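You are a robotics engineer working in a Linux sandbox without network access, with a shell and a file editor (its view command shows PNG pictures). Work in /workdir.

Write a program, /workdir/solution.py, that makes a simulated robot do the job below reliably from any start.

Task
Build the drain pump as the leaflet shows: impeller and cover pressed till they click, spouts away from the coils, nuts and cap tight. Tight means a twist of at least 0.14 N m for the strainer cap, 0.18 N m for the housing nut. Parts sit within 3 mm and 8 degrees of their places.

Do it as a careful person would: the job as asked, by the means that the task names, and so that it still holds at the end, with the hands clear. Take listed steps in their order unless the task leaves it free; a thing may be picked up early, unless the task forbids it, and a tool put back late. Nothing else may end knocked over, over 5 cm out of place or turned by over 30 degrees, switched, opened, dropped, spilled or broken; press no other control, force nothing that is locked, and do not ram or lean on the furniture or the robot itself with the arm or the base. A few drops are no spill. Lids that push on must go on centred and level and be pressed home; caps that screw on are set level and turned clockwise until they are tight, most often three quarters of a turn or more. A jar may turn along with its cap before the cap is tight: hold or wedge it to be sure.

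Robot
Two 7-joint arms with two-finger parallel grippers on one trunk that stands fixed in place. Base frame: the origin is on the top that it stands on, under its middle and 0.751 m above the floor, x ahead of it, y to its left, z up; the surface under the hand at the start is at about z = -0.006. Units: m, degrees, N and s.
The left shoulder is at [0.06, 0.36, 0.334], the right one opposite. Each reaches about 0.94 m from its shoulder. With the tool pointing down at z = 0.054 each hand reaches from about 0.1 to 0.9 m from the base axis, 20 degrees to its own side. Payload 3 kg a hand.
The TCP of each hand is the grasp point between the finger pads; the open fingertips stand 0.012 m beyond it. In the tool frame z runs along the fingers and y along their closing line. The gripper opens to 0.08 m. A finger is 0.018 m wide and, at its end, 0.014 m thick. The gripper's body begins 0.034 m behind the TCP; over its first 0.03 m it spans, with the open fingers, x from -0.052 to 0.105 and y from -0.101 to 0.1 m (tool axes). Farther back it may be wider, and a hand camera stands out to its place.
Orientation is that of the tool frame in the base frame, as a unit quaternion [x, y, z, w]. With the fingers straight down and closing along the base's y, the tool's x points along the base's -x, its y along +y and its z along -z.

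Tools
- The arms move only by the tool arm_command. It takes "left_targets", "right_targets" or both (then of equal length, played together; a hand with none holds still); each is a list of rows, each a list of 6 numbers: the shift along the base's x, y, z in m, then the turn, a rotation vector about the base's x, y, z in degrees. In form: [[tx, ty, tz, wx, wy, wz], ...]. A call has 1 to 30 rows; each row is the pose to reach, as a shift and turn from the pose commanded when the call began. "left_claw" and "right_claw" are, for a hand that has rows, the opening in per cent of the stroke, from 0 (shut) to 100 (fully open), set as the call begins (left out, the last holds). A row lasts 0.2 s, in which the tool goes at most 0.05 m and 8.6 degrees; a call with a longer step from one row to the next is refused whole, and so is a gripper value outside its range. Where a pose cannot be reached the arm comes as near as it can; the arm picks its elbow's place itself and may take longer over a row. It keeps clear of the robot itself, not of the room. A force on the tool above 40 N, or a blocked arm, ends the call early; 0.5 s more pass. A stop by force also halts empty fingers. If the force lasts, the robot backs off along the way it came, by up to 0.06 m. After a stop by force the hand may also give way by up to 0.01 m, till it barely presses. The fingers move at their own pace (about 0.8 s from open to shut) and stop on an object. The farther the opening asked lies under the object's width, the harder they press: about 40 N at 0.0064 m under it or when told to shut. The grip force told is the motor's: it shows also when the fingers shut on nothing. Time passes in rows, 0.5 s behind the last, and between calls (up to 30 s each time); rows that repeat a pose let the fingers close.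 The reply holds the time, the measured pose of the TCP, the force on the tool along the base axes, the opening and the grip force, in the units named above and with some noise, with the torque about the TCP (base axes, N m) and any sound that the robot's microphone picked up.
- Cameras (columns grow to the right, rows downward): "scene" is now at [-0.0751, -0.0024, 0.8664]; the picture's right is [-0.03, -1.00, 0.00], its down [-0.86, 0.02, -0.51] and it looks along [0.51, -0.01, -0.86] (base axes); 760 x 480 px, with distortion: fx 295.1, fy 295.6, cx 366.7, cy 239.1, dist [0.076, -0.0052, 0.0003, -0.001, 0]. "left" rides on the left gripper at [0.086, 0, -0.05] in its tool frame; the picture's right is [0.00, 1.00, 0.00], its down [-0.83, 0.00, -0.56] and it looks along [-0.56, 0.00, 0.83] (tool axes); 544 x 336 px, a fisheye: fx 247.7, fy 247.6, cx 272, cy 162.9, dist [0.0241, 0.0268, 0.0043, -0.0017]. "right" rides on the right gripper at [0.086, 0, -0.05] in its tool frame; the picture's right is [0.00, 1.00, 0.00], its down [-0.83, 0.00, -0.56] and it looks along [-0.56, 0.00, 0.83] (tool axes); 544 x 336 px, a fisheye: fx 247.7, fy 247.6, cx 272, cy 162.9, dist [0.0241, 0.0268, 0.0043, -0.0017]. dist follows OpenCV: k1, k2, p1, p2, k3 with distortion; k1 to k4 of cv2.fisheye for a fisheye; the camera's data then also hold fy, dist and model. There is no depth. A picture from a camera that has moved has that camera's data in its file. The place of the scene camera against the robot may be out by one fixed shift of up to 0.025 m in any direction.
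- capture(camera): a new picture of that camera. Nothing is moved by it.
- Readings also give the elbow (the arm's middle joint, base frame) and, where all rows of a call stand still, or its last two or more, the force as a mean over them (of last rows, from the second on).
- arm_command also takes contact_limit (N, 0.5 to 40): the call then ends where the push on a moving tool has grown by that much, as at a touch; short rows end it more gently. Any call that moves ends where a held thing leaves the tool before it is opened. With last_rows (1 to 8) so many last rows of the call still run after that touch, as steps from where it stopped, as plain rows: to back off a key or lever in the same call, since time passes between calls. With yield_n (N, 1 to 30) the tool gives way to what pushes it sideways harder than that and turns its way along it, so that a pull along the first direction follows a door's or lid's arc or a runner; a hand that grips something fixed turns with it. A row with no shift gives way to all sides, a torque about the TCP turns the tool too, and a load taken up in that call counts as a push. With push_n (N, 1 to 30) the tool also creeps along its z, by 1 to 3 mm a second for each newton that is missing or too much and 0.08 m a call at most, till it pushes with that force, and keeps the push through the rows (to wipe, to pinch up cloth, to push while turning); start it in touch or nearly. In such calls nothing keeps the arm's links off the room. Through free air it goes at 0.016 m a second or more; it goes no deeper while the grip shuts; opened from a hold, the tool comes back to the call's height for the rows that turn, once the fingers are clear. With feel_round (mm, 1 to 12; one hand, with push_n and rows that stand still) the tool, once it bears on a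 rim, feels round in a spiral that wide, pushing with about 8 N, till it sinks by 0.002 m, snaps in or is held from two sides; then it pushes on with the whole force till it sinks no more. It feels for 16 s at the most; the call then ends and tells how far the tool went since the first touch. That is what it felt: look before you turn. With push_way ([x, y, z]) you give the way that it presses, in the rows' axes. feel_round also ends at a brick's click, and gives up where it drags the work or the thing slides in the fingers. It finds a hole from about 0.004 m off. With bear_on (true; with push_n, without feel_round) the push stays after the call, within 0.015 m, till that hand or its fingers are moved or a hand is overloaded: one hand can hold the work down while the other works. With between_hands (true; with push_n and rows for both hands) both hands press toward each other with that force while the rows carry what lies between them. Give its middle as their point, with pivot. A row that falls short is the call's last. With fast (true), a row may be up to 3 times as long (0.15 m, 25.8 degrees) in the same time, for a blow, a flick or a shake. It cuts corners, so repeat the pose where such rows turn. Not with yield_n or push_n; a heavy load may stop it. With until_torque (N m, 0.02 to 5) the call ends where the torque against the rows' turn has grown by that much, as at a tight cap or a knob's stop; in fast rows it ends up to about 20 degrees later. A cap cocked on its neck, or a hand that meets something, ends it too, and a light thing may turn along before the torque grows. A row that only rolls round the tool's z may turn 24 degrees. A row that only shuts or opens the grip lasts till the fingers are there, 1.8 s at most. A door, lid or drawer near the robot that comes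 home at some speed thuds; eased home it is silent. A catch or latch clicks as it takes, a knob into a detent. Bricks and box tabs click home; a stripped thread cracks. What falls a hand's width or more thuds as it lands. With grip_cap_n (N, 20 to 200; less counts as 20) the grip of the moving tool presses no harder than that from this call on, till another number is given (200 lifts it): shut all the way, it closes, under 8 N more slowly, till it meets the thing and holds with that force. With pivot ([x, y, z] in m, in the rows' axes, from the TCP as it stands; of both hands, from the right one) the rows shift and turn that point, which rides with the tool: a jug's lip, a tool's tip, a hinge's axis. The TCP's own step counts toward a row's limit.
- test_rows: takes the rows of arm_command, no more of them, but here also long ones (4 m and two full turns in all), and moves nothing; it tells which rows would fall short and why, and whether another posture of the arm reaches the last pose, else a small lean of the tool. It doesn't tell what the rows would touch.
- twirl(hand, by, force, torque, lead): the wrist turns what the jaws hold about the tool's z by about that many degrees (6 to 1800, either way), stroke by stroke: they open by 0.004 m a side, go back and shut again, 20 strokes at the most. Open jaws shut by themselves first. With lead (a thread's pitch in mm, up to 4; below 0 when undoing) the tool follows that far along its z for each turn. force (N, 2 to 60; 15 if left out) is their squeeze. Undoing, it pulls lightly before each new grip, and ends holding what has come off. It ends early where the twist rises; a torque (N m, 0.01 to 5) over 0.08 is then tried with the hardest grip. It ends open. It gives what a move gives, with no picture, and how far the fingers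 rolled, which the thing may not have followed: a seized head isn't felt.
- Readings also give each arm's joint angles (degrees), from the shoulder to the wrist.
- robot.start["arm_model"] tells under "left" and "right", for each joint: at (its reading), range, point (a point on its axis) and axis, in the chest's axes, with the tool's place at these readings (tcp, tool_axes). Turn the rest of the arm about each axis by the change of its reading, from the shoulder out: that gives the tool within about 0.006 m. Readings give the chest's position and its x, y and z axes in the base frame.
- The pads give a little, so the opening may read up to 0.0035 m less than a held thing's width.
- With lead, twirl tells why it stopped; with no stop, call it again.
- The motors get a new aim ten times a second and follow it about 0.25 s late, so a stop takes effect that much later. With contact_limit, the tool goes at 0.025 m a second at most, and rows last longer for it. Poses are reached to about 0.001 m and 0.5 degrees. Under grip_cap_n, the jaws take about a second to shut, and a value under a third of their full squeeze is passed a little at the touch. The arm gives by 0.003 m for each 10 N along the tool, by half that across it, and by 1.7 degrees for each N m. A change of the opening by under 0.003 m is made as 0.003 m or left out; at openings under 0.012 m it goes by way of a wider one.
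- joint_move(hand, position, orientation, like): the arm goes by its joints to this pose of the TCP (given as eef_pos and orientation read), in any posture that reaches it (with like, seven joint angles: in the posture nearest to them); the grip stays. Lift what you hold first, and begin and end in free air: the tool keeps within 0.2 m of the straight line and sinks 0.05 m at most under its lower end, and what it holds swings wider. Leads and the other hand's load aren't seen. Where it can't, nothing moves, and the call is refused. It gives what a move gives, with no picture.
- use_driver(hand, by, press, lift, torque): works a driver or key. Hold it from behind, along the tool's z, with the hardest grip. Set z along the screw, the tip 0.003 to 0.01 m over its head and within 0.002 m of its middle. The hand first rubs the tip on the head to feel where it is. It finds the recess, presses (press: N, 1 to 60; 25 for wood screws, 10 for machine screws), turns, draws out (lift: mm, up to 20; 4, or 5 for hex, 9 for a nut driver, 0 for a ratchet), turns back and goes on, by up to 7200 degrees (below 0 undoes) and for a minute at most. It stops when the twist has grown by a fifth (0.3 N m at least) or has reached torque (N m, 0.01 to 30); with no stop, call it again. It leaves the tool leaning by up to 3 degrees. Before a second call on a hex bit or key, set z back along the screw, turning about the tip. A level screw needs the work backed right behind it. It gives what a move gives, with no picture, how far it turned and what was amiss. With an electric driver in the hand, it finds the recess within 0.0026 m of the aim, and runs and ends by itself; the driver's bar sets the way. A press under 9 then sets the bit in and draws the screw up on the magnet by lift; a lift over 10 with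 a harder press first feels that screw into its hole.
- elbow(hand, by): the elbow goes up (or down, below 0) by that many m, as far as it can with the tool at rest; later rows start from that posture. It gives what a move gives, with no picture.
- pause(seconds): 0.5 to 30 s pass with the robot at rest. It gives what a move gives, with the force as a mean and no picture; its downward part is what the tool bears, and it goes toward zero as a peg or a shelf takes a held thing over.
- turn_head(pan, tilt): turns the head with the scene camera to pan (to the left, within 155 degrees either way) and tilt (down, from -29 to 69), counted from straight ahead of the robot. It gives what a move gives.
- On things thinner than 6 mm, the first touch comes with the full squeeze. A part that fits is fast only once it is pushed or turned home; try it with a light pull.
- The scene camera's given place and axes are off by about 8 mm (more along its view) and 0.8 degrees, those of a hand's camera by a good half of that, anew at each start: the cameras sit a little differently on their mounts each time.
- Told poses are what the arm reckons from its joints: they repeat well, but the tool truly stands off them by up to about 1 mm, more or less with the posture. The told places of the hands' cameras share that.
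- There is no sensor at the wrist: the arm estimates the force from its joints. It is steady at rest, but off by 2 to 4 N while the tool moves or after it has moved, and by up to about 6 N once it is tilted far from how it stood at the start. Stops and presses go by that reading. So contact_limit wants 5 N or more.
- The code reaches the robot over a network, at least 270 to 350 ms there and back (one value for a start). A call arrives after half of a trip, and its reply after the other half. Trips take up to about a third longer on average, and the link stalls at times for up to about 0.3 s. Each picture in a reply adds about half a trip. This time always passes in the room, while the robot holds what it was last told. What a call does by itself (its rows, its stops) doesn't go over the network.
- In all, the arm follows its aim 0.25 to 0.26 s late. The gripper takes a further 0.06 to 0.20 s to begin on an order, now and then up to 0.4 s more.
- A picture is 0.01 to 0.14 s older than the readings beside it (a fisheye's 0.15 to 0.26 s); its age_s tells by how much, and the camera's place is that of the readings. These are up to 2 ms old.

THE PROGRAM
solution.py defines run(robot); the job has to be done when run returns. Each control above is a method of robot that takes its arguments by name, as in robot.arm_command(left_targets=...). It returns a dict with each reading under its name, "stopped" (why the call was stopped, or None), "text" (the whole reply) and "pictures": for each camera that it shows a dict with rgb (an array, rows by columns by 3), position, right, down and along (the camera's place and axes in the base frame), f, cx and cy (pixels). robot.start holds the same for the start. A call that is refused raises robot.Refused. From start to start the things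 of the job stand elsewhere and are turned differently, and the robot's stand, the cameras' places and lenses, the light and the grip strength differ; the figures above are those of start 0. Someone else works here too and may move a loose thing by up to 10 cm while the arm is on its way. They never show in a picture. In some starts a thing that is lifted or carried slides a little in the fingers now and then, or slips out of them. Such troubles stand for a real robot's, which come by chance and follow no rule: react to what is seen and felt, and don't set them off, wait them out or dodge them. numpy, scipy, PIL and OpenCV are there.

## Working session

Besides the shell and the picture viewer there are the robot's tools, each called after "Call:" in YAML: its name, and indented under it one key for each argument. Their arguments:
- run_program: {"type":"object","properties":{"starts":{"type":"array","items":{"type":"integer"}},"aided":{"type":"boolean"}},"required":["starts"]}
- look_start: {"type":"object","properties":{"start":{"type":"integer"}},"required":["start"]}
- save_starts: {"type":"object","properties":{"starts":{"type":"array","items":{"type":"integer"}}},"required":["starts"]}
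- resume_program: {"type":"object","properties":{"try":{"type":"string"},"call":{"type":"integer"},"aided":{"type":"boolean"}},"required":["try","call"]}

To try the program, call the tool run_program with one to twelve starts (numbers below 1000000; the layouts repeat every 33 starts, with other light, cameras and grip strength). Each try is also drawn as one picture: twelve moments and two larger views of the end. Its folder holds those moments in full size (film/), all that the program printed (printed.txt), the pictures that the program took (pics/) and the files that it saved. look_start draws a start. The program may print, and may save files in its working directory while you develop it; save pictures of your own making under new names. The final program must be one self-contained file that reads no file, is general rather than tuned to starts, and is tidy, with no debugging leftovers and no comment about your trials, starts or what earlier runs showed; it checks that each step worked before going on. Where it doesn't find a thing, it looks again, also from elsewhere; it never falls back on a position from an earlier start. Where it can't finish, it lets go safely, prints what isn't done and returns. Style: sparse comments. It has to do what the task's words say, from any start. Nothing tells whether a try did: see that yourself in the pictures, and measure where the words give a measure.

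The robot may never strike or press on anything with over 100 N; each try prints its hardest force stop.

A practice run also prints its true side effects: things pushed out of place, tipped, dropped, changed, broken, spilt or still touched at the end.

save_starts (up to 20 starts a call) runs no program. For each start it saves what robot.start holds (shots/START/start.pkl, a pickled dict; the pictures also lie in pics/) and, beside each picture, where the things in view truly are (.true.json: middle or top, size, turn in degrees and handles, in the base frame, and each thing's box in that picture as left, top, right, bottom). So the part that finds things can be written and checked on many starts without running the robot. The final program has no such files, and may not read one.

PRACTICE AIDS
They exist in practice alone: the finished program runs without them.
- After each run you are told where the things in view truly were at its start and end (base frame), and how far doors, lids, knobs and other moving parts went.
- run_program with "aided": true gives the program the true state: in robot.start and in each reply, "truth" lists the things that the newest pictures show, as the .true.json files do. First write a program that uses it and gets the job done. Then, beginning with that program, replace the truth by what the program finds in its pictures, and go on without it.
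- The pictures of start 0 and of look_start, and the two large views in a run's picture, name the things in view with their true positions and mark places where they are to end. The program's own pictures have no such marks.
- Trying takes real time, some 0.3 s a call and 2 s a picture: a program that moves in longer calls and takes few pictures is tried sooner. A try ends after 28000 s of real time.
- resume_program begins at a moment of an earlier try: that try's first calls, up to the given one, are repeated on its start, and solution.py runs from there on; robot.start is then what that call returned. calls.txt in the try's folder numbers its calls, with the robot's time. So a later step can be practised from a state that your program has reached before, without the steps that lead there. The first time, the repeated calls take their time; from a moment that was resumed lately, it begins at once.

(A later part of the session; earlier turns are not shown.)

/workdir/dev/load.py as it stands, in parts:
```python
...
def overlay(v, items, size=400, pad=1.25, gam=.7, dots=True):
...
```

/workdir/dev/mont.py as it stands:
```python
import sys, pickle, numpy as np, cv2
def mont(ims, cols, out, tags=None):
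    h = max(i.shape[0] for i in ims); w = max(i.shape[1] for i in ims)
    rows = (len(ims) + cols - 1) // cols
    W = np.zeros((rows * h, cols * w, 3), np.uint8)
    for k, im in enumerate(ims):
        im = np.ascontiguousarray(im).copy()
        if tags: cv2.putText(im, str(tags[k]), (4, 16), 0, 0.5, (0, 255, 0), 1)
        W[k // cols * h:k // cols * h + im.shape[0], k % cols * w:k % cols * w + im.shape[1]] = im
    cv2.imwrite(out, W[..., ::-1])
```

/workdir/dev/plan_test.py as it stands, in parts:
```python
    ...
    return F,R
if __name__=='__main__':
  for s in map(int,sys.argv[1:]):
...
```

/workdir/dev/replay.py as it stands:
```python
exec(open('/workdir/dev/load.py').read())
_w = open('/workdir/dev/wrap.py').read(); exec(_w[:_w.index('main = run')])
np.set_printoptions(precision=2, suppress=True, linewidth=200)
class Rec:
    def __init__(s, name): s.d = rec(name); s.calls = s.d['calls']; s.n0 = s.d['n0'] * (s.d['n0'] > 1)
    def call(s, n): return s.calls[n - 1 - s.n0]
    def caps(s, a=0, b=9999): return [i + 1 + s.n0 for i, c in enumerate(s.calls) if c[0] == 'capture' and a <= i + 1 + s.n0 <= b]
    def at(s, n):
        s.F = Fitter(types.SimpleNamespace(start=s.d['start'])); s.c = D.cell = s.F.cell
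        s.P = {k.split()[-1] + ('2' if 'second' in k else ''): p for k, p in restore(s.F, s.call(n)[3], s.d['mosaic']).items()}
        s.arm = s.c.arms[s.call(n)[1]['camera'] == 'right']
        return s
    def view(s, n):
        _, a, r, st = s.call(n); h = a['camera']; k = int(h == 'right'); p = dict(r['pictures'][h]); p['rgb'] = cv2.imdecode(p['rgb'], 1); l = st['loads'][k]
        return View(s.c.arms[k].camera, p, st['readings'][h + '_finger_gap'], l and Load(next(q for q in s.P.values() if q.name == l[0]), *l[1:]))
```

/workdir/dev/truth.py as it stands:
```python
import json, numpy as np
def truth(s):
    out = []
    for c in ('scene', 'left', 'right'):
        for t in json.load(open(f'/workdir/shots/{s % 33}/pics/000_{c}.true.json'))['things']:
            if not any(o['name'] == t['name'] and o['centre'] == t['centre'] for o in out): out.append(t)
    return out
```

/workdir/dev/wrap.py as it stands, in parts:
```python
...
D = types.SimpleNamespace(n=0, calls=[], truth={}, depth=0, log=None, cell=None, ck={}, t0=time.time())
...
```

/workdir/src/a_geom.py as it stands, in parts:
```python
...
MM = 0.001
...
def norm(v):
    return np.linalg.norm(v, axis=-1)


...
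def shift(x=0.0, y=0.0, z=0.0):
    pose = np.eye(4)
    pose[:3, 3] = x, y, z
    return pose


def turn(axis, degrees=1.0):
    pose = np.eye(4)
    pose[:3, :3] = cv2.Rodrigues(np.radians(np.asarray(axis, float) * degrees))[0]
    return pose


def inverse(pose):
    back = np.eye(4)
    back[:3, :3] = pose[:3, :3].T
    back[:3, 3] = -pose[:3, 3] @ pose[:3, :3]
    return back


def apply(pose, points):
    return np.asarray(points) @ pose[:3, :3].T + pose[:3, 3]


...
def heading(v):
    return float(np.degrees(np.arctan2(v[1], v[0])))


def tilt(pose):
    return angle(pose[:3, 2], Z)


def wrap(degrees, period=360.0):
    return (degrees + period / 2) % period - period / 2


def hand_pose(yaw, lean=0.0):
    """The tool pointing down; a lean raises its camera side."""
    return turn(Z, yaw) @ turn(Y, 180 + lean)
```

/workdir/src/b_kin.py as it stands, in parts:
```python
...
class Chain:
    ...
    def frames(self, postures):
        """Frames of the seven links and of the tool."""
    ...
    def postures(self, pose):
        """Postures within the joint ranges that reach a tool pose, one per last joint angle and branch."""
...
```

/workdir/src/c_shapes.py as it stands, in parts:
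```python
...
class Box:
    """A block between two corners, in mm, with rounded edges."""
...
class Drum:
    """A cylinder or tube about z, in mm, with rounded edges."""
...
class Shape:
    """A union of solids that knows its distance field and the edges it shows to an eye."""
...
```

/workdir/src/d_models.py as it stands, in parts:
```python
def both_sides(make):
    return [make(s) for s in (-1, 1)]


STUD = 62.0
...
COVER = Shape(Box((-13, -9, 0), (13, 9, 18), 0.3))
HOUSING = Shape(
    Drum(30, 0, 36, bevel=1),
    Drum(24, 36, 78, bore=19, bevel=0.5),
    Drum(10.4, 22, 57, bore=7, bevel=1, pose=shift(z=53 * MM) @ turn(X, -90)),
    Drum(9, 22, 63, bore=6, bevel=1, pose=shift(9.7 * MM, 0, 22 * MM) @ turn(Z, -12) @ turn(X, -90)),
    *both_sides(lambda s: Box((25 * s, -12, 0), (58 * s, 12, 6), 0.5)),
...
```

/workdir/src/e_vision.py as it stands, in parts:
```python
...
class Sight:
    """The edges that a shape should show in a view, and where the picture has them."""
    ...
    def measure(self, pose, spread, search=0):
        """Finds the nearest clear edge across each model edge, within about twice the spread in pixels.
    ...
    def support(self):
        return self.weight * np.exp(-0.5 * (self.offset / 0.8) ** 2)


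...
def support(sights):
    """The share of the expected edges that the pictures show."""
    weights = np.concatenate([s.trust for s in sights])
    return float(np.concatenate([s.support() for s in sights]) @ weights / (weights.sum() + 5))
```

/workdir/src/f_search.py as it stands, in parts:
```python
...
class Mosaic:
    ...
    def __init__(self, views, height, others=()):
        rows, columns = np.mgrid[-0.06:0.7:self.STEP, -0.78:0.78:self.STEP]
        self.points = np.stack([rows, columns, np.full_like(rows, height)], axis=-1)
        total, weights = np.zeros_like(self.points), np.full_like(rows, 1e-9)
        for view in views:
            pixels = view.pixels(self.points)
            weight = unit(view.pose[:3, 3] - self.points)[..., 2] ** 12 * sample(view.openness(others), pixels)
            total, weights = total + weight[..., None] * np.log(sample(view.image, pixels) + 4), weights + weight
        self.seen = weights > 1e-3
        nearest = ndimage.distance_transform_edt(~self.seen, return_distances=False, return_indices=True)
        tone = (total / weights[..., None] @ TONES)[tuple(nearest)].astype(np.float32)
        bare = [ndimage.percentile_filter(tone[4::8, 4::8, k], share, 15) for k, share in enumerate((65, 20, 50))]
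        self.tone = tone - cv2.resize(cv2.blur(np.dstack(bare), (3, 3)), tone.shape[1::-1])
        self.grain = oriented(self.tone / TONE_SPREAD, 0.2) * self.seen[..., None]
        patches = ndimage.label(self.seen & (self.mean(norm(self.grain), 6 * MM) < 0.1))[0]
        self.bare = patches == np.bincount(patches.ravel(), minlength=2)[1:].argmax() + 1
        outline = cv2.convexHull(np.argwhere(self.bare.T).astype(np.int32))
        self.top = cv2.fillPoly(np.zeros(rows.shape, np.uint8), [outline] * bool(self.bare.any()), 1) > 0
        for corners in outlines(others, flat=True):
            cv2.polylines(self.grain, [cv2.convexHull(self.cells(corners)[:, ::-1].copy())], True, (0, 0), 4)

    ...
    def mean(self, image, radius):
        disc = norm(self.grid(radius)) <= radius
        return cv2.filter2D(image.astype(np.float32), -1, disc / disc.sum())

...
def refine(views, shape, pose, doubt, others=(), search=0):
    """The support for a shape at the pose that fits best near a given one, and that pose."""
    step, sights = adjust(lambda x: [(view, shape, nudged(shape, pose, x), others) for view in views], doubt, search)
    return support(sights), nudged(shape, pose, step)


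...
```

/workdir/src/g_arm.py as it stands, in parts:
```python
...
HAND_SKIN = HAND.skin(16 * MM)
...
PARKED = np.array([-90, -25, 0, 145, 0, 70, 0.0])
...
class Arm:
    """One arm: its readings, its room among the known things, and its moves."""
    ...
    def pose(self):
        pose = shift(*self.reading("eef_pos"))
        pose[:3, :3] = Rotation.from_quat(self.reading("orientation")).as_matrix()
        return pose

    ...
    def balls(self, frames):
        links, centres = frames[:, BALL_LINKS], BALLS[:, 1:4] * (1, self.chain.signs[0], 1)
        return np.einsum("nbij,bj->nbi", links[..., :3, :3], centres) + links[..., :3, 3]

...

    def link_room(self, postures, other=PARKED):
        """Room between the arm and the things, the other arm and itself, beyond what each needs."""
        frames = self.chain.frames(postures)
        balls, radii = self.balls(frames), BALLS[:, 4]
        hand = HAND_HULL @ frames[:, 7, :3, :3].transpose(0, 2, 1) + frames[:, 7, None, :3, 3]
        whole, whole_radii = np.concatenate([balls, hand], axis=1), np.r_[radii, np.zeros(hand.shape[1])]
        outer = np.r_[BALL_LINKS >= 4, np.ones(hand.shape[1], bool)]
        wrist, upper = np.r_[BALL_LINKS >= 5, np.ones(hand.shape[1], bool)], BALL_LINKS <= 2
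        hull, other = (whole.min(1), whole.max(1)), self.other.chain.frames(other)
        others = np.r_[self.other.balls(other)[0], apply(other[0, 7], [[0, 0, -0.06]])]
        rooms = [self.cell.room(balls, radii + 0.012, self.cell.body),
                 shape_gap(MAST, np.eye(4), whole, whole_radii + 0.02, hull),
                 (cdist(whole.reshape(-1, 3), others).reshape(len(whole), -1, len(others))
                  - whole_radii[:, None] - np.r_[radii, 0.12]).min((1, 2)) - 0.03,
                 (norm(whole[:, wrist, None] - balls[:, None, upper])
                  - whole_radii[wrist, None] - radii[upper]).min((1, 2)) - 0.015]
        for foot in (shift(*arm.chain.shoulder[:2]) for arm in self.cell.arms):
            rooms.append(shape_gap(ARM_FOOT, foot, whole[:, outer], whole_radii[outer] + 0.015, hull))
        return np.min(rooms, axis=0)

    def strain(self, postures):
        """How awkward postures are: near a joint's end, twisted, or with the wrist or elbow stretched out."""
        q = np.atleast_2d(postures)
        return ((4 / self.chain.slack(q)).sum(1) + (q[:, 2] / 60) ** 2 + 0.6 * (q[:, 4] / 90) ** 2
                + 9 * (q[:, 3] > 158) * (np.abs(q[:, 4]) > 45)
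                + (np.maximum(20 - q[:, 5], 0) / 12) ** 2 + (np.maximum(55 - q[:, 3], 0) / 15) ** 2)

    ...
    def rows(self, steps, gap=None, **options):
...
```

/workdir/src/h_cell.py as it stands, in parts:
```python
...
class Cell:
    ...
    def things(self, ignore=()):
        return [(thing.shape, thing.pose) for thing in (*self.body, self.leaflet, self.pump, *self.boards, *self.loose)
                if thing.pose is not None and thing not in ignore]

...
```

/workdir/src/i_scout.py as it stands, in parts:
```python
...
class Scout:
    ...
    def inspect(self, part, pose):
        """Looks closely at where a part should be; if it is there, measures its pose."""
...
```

View /workdir/v/a.png

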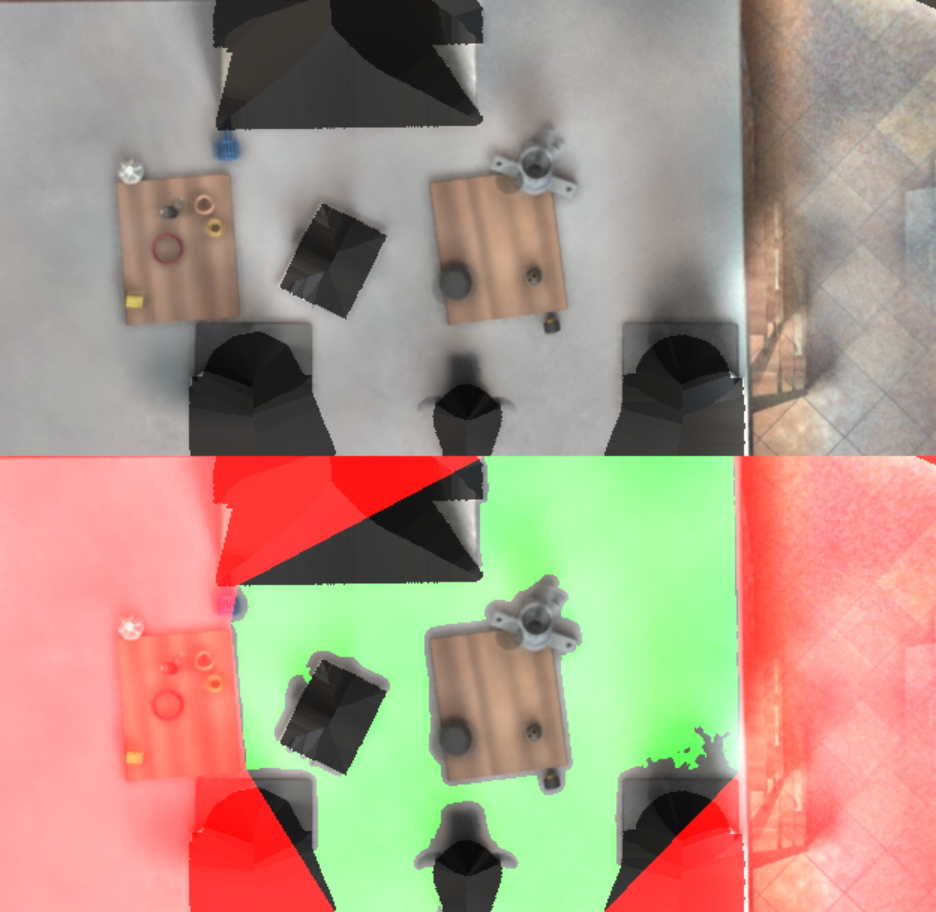

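```bash
cd /workdir && python3 - <<'E'
p='src/f_search.py'; s=open(p).read()
s=s.replace("""        self.bare = patches == np.bincount(patches.ravel(), minlength=2)[1:].argmax() + 1
        outline = cv2.convexHull(np.argwhere(self.bare.T).astype(np.int32))
        self.top = cv2.fillPoly(np.zeros(rows.shape, np.uint8), [outline] * bool(self.bare.any()), 1) > 0
""","""        even = np.argwhere(((patches > 0) & (np.bincount(patches.ravel())[patches] * self.STEP ** 2 > 0.02)).T)
        outline = [cv2.convexHull(even.astype(np.int32))] if len(even) else []
        self.top = cv2.fillPoly(np.zeros(rows.shape, np.uint8), outline, 1) > 0
""")
open(p,'w').write(s)
E
cat > dev/bench.py <<'E'
exec(open('/workdir/dev/replay.py').read())
def sets(names, only=None):
    for nm in names:
        R = Rec(nm)
        for name, guess, t, a, b in R.d['ck']['sets']:
            key = name.split()[-1] + ('2' if 'second' in name else '')
            if only and key.rstrip('2') not in only: continue
            caps = R.caps(a + 1, b)
            if not caps: print('NO VIEWS', nm, name); continue
            R.at(caps[-1]); p = R.P[key]; p.pose = guess
            t2 = min(D.truth[t['name']], key=lambda u: norm(np.subtract(u['centre'], t['centre'])))
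            now = [u for n in caps for u in R.call(n)[2]['truth'] if u['name'] == t['name']]
            if not any(norm(np.subtract(u['centre'], t['centre'])) < .004 for u in now): continue
            yield nm, R, p, [R.view(n) for n in caps], t2
ALL = [f'029_{s}' for s in (35, 37, 38, 41, 42, 46, 47, 51, 55, 60, 65, 52)]
def errs(p, pose, t):
    m = apply(pose, [0, .017, .039] if p.shape is HOUSING else p.shape.middle); e = (m - t['centre']) / MM
    ti = tilt(pose); ti = min(ti, 180 - ti) if not p.topples else ti
    return e, ti - t['tilt'], wrap(heading(pose[:3, 0]) - t['yaw'], p.period) if p.period and t['tilt'] < 45 else 0
if __name__ == '__main__':
    half = int(sys.argv[1]); out = []
    for nm, R, p, V, t in sets(ALL[half::2], sys.argv[2:]):
        t0 = time.time(); R.F.scout.look_at = lambda *a: V[:3]; got = []
        rc = R.F.scout.recognise
        def spy(*a, **k): got.append(rc(*a, **k)); return got[-1]
        R.F.scout.recognise = spy; ok = R.F.scout.inspect(p, p.pose)
        out.append((nm, p.name.split()[-1], got[-1][0], t['tilt'], *errs(p, p.pose if ok else got[-1][1], t), time.time() - t0, got[-1][1], errs(p, got[-1][1], t)[1]))
    pickle.dump(out, open(f'/tmp/bench{half}.pkl', 'wb'))
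E
cat > dev/bench.sh <<'E'
#!/bin/sh
export OMP_NUM_THREADS=1 OPENBLAS_NUM_THREADS=1
timeout 550 python3 /workdir/dev/bench.py 0 "$@" & timeout 550 python3 /workdir/dev/bench.py 1 "$@"; wait
python3 - <<'F'
import pickle, numpy as np
np.set_printoptions(precision=1, suppress=True)
O = pickle.load(open('/tmp/bench0.pkl', 'rb')) + pickle.load(open('/tmp/bench1.pkl', 'rb'))
bad = lambda o: np.linalg.norm(o[4]) > 2.2 or abs(o[5]) > 3.5 or abs(o[6]) > 2.5 or o[2] < .5
for k in dict.fromkeys(o[1] for o in O):
    g = [o for o in O if o[1] == k and not bad(o)]; r = lambda i: np.sqrt(np.mean([np.square(o[i]) for o in g], axis=0))
    print(k, len(g), 'merit %.2f-%.2f' % (min(o[2] for o in g), np.mean([o[2] for o in g])), 'rms', r(4), 'zbias %.1f' % np.mean([o[4][2] for o in g]), 'tilt %.1f raw %.1f yaw %.1f' % (r(5), r(9), r(6)), '%.0fs' % np.mean([o[7] for o in g]))
    for o in O:
        if o[1] == k and bad(o): print('   BAD', o[0], '%.2f' % o[2], 'true tilt', o[3], o[4], '%.1f %.1f' % o[5:7])
F
E
chmod +x dev/bench.sh; time dev/bench.sh
```

```text
rotor 12 merit 0.57-0.73 rms [0.2 0.3 0.6] zbias 0.1 tilt 0.6 raw 0.7 yaw 0.0 0s
bearing 11 merit 0.64-0.74 rms [0.5 0.5 0.4] zbias -0.2 tilt 0.1 raw 1.2 yaw 0.0 0s
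   BAD 029_46 0.27 true tilt 0 [-78.1 -20.4   4.4] 2.5 0.0
impeller 12 merit 0.67-0.73 rms [0.4 0.3 0.8] zbias 0.5 tilt 0.1 raw 0.5 yaw 0.8 0s
seal 10 merit 0.63-0.76 rms [0.3 0.4 0.7] zbias -0.4 tilt 0.3 raw 1.4 yaw 0.0 0s
   BAD 029_35 0.27 true tilt 0 [ -8.3 -50.2  -2.4] 11.4 0.0
   BAD 029_41 0.54 true tilt 0 [ 1.3  0.1 -1.8] 10.4 0.0
housing 11 merit 0.51-0.62 rms [0.9 0.5 0.6] zbias 0.2 tilt 0.7 raw 0.8 yaw 0.3 2s
   BAD 029_55 0.45 true tilt 9 [ 1.1  0.9 -0.3] -0.2 6.5
nut 22 merit 0.53-0.68 rms [0.6 0.4 0.6] zbias -0.0 tilt 0.3 raw 1.5 yaw 0.0 0s
   BAD 029_47 0.28 true tilt 0 [ 2.1 -2.3  8.2] 6.0 0.0
   BAD 029_60 0.62 true tilt 90 [ 0.5  1.4 -0.6] -6.7 0.0
strainer 12 merit 0.70-0.74 rms [0.6 0.4 0.4] zbias 0.1 tilt 0.3 raw 0.5 yaw 0.0 0s
cap 12 merit 0.69-0.75 rms [0.7 0.5 0.8] zbias -0.6 tilt 0.9 raw 1.6 yaw 0.0 0s
cover 9 merit 0.76-0.81 rms [0.3 0.6 0.7] zbias -0.2 tilt 0.6 raw 1.2 yaw 0.5 1s
   BAD 029_55 0.81 true tilt 90 [-0.1 -0.2  0.2] -90.0 0.0
   BAD 029_37 0.86 true tilt 90 [ 0.2  0.1 -0. ] -90.0 0.0
   BAD 029_51 0.89 true tilt 90 [ 0.1 -1.1  1. ] -90.0 0.0
real	0m34.660s
user	0m57.654s
sys	0m0.223s
```

```bash
cd /workdir && sed -i '1i import os; os.environ["OMP_NUM_THREADS"] = os.environ["OPENBLAS_NUM_THREADS"] = "1"' dev/load.py && cat > /tmp/p5.py <<'E'
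__name__='x'
exec(open('/workdir/dev/bench.py').read())
ims=[];L=[]
for nm,R,p,V,t in sets(['029_37','029_51','029_55','029_46'],['cover']):
    T=refine(V,COVER,p.pose,(3,3,2,5,5,5))[1]
    print(nm,t)
    for v in (V+V)[:5]: ims.append(overlay(v,[(COVER,T)],240,1.5,1,False)); L.append(nm)
mont(ims,5,'/workdir/v/a.png',L)
E
python3 /tmp/p5.py | cut -c1-200 && echo ok
```

```text
029_37 {'name': 'yellow terminal cover', 'centre': [0.388, 0.473, 0.006], 'size': [0.026, 0.018, 0.018], 'yaw': 164.0, 'tilt': 90, 'foot_top_z': [-0.003, 0.015]}
029_51 {'name': 'yellow terminal cover', 'centre': [0.27, 0.449, -0.001], 'size': [0.026, 0.018, 0.018], 'yaw': 13.0, 'tilt': 90, 'foot_top_z': [-0.01, 0.008]}
029_55 {'name': 'yellow terminal cover', 'centre': [0.226, 0.176, 0.008], 'size': [0.026, 0.018, 0.018], 'yaw': 25.0, 'tilt': 90, 'foot_top_z': [-0.001, 0.017]}
029_46 {'name': 'yellow terminal cover', 'centre': [0.223, 0.287, 0.008], 'size': [0.026, 0.018, 0.018], 'yaw': 84.0, 'tilt': 22, 'foot_top_z': [-0.005, 0.022]}
ok
```

View /workdir/v/a.png

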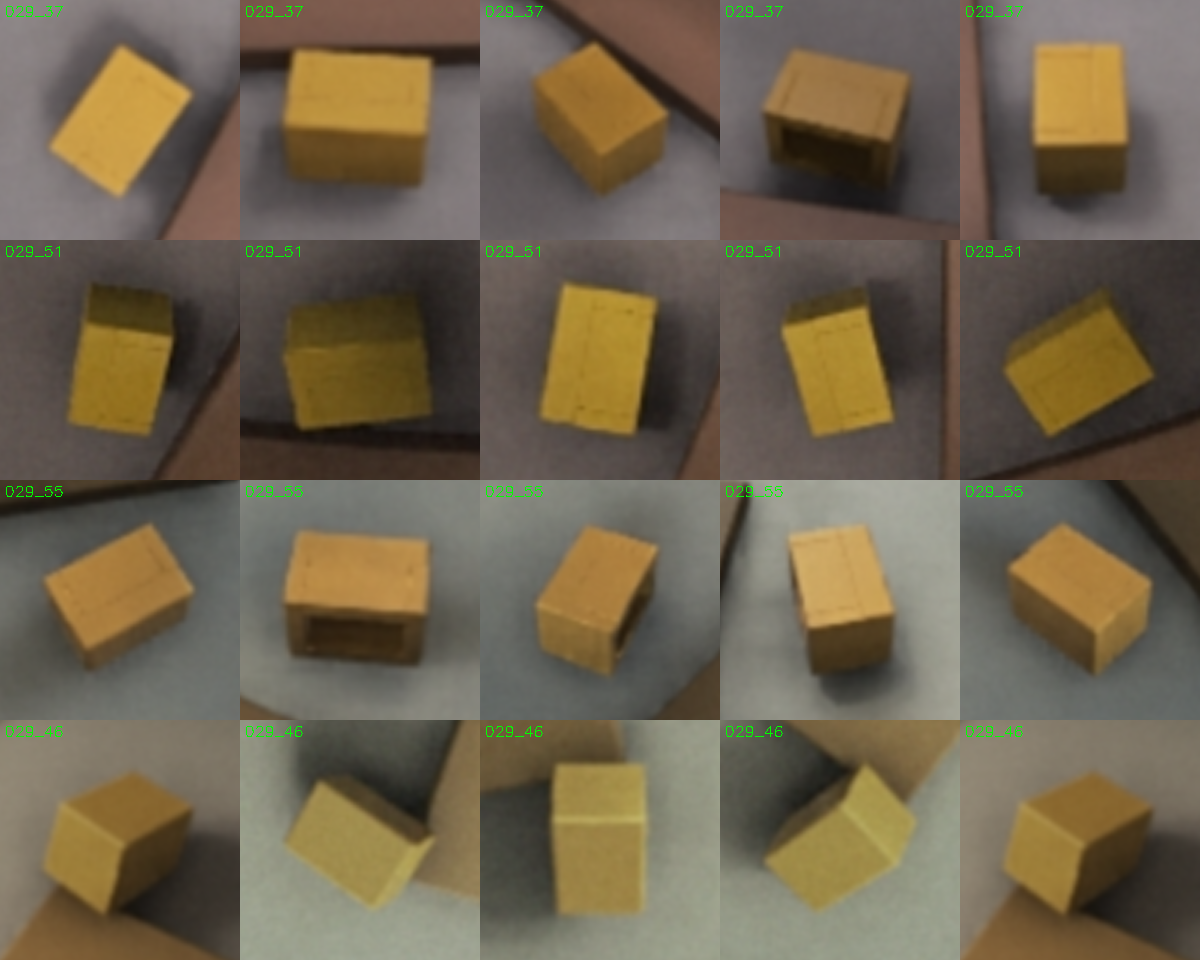

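```bash
cd /workdir && cat > /tmp/p6.py <<'E'
__name__='x'
exec(open('/workdir/dev/bench.py').read())
import inspect
src=inspect.getsource(Arm.link_room).replace('return np.min(rooms, axis=0)','return np.array(rooms).T').replace('def link_room','def link_rooms')
import textwrap; exec(textwrap.dedent(src)); Arm.link_rooms=link_rooms
for nm in ('029_42','029_60','029_65','029_52'):
    R=Rec(nm); R.at(R.caps()[-1]); c=R.c; c.loose=[]
    for s in (-1,1):
        pt=apply(c.pump.pose,[s*.062,0,.093]); d=[norm((pt-a.chain.shoulder)[:2]) for a in c.arms]
        if min(d)>.3: continue
        a=c.arms[np.argmax(d)]; T=shift(*pt)@hand_pose(heading(pt-c.pump.pose[:3,3])); Q=a.chain.postures(T); st=a.strain(Q); q=Q[st.argmin()]
        print(nm,np.round(d,3),q.round(),st.min().round(1),*[ (k,(a.link_rooms(q[None],np.r_[k,PARKED[1:]])[0]/MM).round()[[2,4,5]]) for k in (-90,-60,-30,-130,-150)])
print(c.arms[0].chain.low,c.arms[0].chain.high)
E
python3 /tmp/p6.py
```

```text
029_42 [0.29 0.54] [  42.   27.   25.  127.  -22.   30. -198.] 0.9 (-90, array([110.,  40.,  40.])) (-60, array([88., 40., 40.])) (-30, array([86., 40., 40.])) (-130, array([123.,  40.,  40.])) (-150, array([126.,  40.,  40.]))
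029_42 [0.19 0.65] [ 74.  37.   1. 104.  -1.  39. -27.] 0.3 (-90, array([-2., 34., 40.])) (-60, array([-13.,  34.,  40.])) (-30, array([-22.,  34.,  40.])) (-130, array([31., 34., 40.])) (-150, array([ 9., 34., 40.]))
029_60 [0.65 0.18] [ 76.  36.  -1. 104.   1.  40. -33.] 0.3 (-90, array([-5., 40., 39.])) (-60, array([-17.,  40.,  39.])) (-30, array([-29.,  40.,  39.])) (-130, array([24., 40., 39.])) (-150, array([ 2., 40., 39.]))
029_60 [0.55 0.29] [  31.   30.   36.  125.  -31.   34. -198.] 1.1 (-90, array([110.,  40.,  40.])) (-60, array([89., 40., 40.])) (-30, array([89., 40., 40.])) (-130, array([122.,  40.,  40.])) (-150, array([124.,  40.,  40.]))
029_65 [0.29 0.61] [ 82.  32. -16. 113.  14.  36. 102.] 0.6 (-90, array([66., 40., 40.])) (-60, array([40., 40., 40.])) (-30, array([31., 40., 40.])) (-130, array([87., 40., 40.])) (-150, array([74., 40., 40.]))
029_65 [0.17 0.67] [ 74.  39.   3. 100.  -2.  41. -57.] 0.3 (-90, array([-21.,  32.,  40.])) (-60, array([-31.,  32.,  40.])) (-30, array([-38.,  32.,  40.])) (-130, array([14., 32., 40.])) (-150, array([-7., 32., 40.]))
029_52 [0.19 0.62] [ 78.  32.  -2. 112.   2.  36. -78.] 0.3 (-90, array([ 6., 40., 40.])) (-60, array([-14.,  40.,  40.])) (-30, array([-9., 40., 40.])) (-130, array([31., 40., 40.])) (-150, array([17., 40., 40.]))
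[-164.  -99. -164.    6. -164.  -33. -209.] [164.  99. 164. 174. 164. 179. 119.]
```

```bash
cd /workdir && cat > /tmp/p7.py <<'E'
exec(open('/tmp/p6.py').read().split('for nm')[0])
PP=[PARKED,np.array([-115,-22,24,145,8,70,0.]),np.array([-125,-20,33,143,10,68,0.]),np.array([-130,-15,38,140,10,62,0.])]
for nm in ('029_42','029_60','029_65'):
    R=Rec(nm); R.at(R.caps()[-1]); c=R.c; c.loose=[]
    for s in (-1,1):
        pt=apply(c.pump.pose,[s*.062,0,.093]); d=[norm((pt-a.chain.shoulder)[:2]) for a in c.arms]
        if min(d)>.2: continue
        a=c.arms[np.argmax(d)]; T=shift(*pt)@hand_pose(heading(pt-c.pump.pose[:3,3])); Q=a.chain.postures(T); st=a.strain(Q); q=Q[st.argmin()]
        print(nm,*[(a.link_rooms(q[None],P)[0]/MM).round()[2] for P in PP])
for P in PP:
    F=c.arms[0].chain.frames(P); T=F[0,7]; H=apply(T,HAND_SKIN); B=c.arms[0].balls(F)[0]; print(T[:3,3],H.min(0),H.max(0),B.min(0),c.arms[0].link_room(P[None]))
E
python3 /tmp/p7.py
```

```text
029_42 -2.0 22.0 33.0 31.0
029_60 -5.0 18.0 28.0 24.0
029_65 -21.0 2.0 13.0 14.0
[0.06 0.73 0.32] [-0.04  0.62  0.35] [0.16 0.79 0.46] [-0.01  0.26  0.33] [0.04]
[0.06 0.72 0.28] [-0.04  0.63  0.31] [0.16 0.8  0.43] [0.   0.28 0.33] [0.04]
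[0.05 0.74 0.28] [-0.05  0.64  0.3 ] [0.15 0.82 0.43] [0.01 0.29 0.33] [0.04]
[0.05 0.78 0.27] [-0.05  0.67  0.3 ] [0.15 0.85 0.42] [0.01 0.31 0.33] [0.04]
```

```bash
cd /workdir && sed -i 's/^PARKED = .*/PARKED = np.array([-125, -22, 33, 142, 11, 69, 0.0])/' src/g_arm.py && cat > /tmp/p8.py <<'E'
__name__='x'
exec(open('/workdir/dev/bench.py').read())
S=[]
for nm,R,p,V,t in sets([n for n in ALL if n!='029_55'],['housing']):
    o=R.c.things([p]); S.append([V,refine(V,HOUSING,p.pose,(3,3,2,5,5,5),o,4)[1],o,t])
P=dict(r=30,h=36,b=1,rn=24,top=78,bore=19,bn=.5,r1=10.4,l1=57,z1=53,i1=7,b1=1,r2=9,l2=63,x2=9.7,z2=22,a2=-12,i2=6,w=12,L=74,t=6,hole=3.6)
def make(r,h,b,rn,top,bore,bn,r1,l1,z1,i1,b1,r2,l2,x2,z2,a2,i2,w,L,t,hole):
    return Shape(Drum(r,0,h,bevel=b),Drum(rn,h-2,top,bore=bore,bevel=bn),Drum(r1,22,l1,bore=i1,bevel=b1,pose=shift(z=z1*MM)@turn(X,-90)),
    Drum(r2,22,l2,bore=i2,bevel=b1,pose=shift(x2*MM,0,z2*MM)@turn(Z,a2)@turn(X,-90)),
    *both_sides(lambda s: Box((25*s,-w,0),(58*s,w,t),0.5)),*both_sides(lambda s: Box((66*s,-w,0),(L*s,w,t),0.5)),
    *[Box((56*s,4*u,0),(68*s,w*u,t),0.5) for s in (-1,1) for u in (-1,1)],*both_sides(lambda s: Drum(8,0,t,bore=hole,pose=shift(s*STUD*MM))))
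def score(P):
    sh=make(**P); return np.mean([support([(g:=Sight(v,sh,T,()),g.measure(T,1.))[0] for v in V]) for V,T,o,t in S])
t0=time.time()
for step in (.6,.4,.25):
    cur=score(P)
    for k in P:
        for sg in (1,-1):
            moved=False
            for _ in range(5):
                Q=dict(P); Q[k]+=sg*step
                if k[0]=='b' and Q[k]<0 or time.time()-t0>500: break
                s=score(Q)
                if s>cur+2e-4: P,cur,moved=Q,s,True
                else: break
            if moved: break
    sh=make(**P)
    for s in S: s[1]=refine(s[0],sh,s[1],(3,3,2,5,5,5),s[2])[1]
    print(round(cur,3),{k:round(v,1) for k,v in P.items()},round(time.time()-t0),flush=True)
E=np.array([np.r_[inverse(T)[:3,:3]@(apply(T,[0,.017,.039])-t['centre'])/MM,tilt(T)-t['tilt']] for V,T,o,t in S]); print(E.mean(0),E.std(0),S[0][3]['size'])
E
timeout 560 python3 /tmp/p8.py
```

```text
0.693 {'r': 30, 'h': 39.0, 'b': 0.4, 'rn': 24, 'top': 78, 'bore': 19, 'bn': 0.5, 'r1': 10.4, 'l1': 57, 'z1': 53, 'i1': 7.6, 'b1': 0.4, 'r2': 9, 'l2': 63, 'x2': 9.7, 'z2': 22, 'a2': -12, 'i2': 5.4, 'w': 12, 'L': 74, 't': 6, 'hole': 3.6} 19
0.702 {'r': 30, 'h': 41.0, 'b': 0.4, 'rn': 24, 'top': 78, 'bore': 19, 'bn': 0.5, 'r1': 10.8, 'l1': 57, 'z1': 53, 'i1': 8.0, 'b1': 0.8, 'r2': 9, 'l2': 63, 'x2': 9.7, 'z2': 22, 'a2': -12, 'i2': 5.4, 'w': 12, 'L': 74, 't': 6, 'hole': 3.6} 39
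0.703 {'r': 30, 'h': 41.2, 'b': 0.4, 'rn': 24, 'top': 78, 'bore': 19, 'bn': 0.5, 'r1': 10.8, 'l1': 57, 'z1': 53, 'i1': 8.0, 'b1': 0.8, 'r2': 9, 'l2': 63.2, 'x2': 9.7, 'z2': 22, 'a2': -12, 'i2': 5.4, 'w': 12, 'L': 74, 't': 6, 'hole': 3.4} 59
[ 0.17 -0.53  0.23  0.17] [0.61 0.62 0.51 0.08] [0.148, 0.094, 0.078]
```

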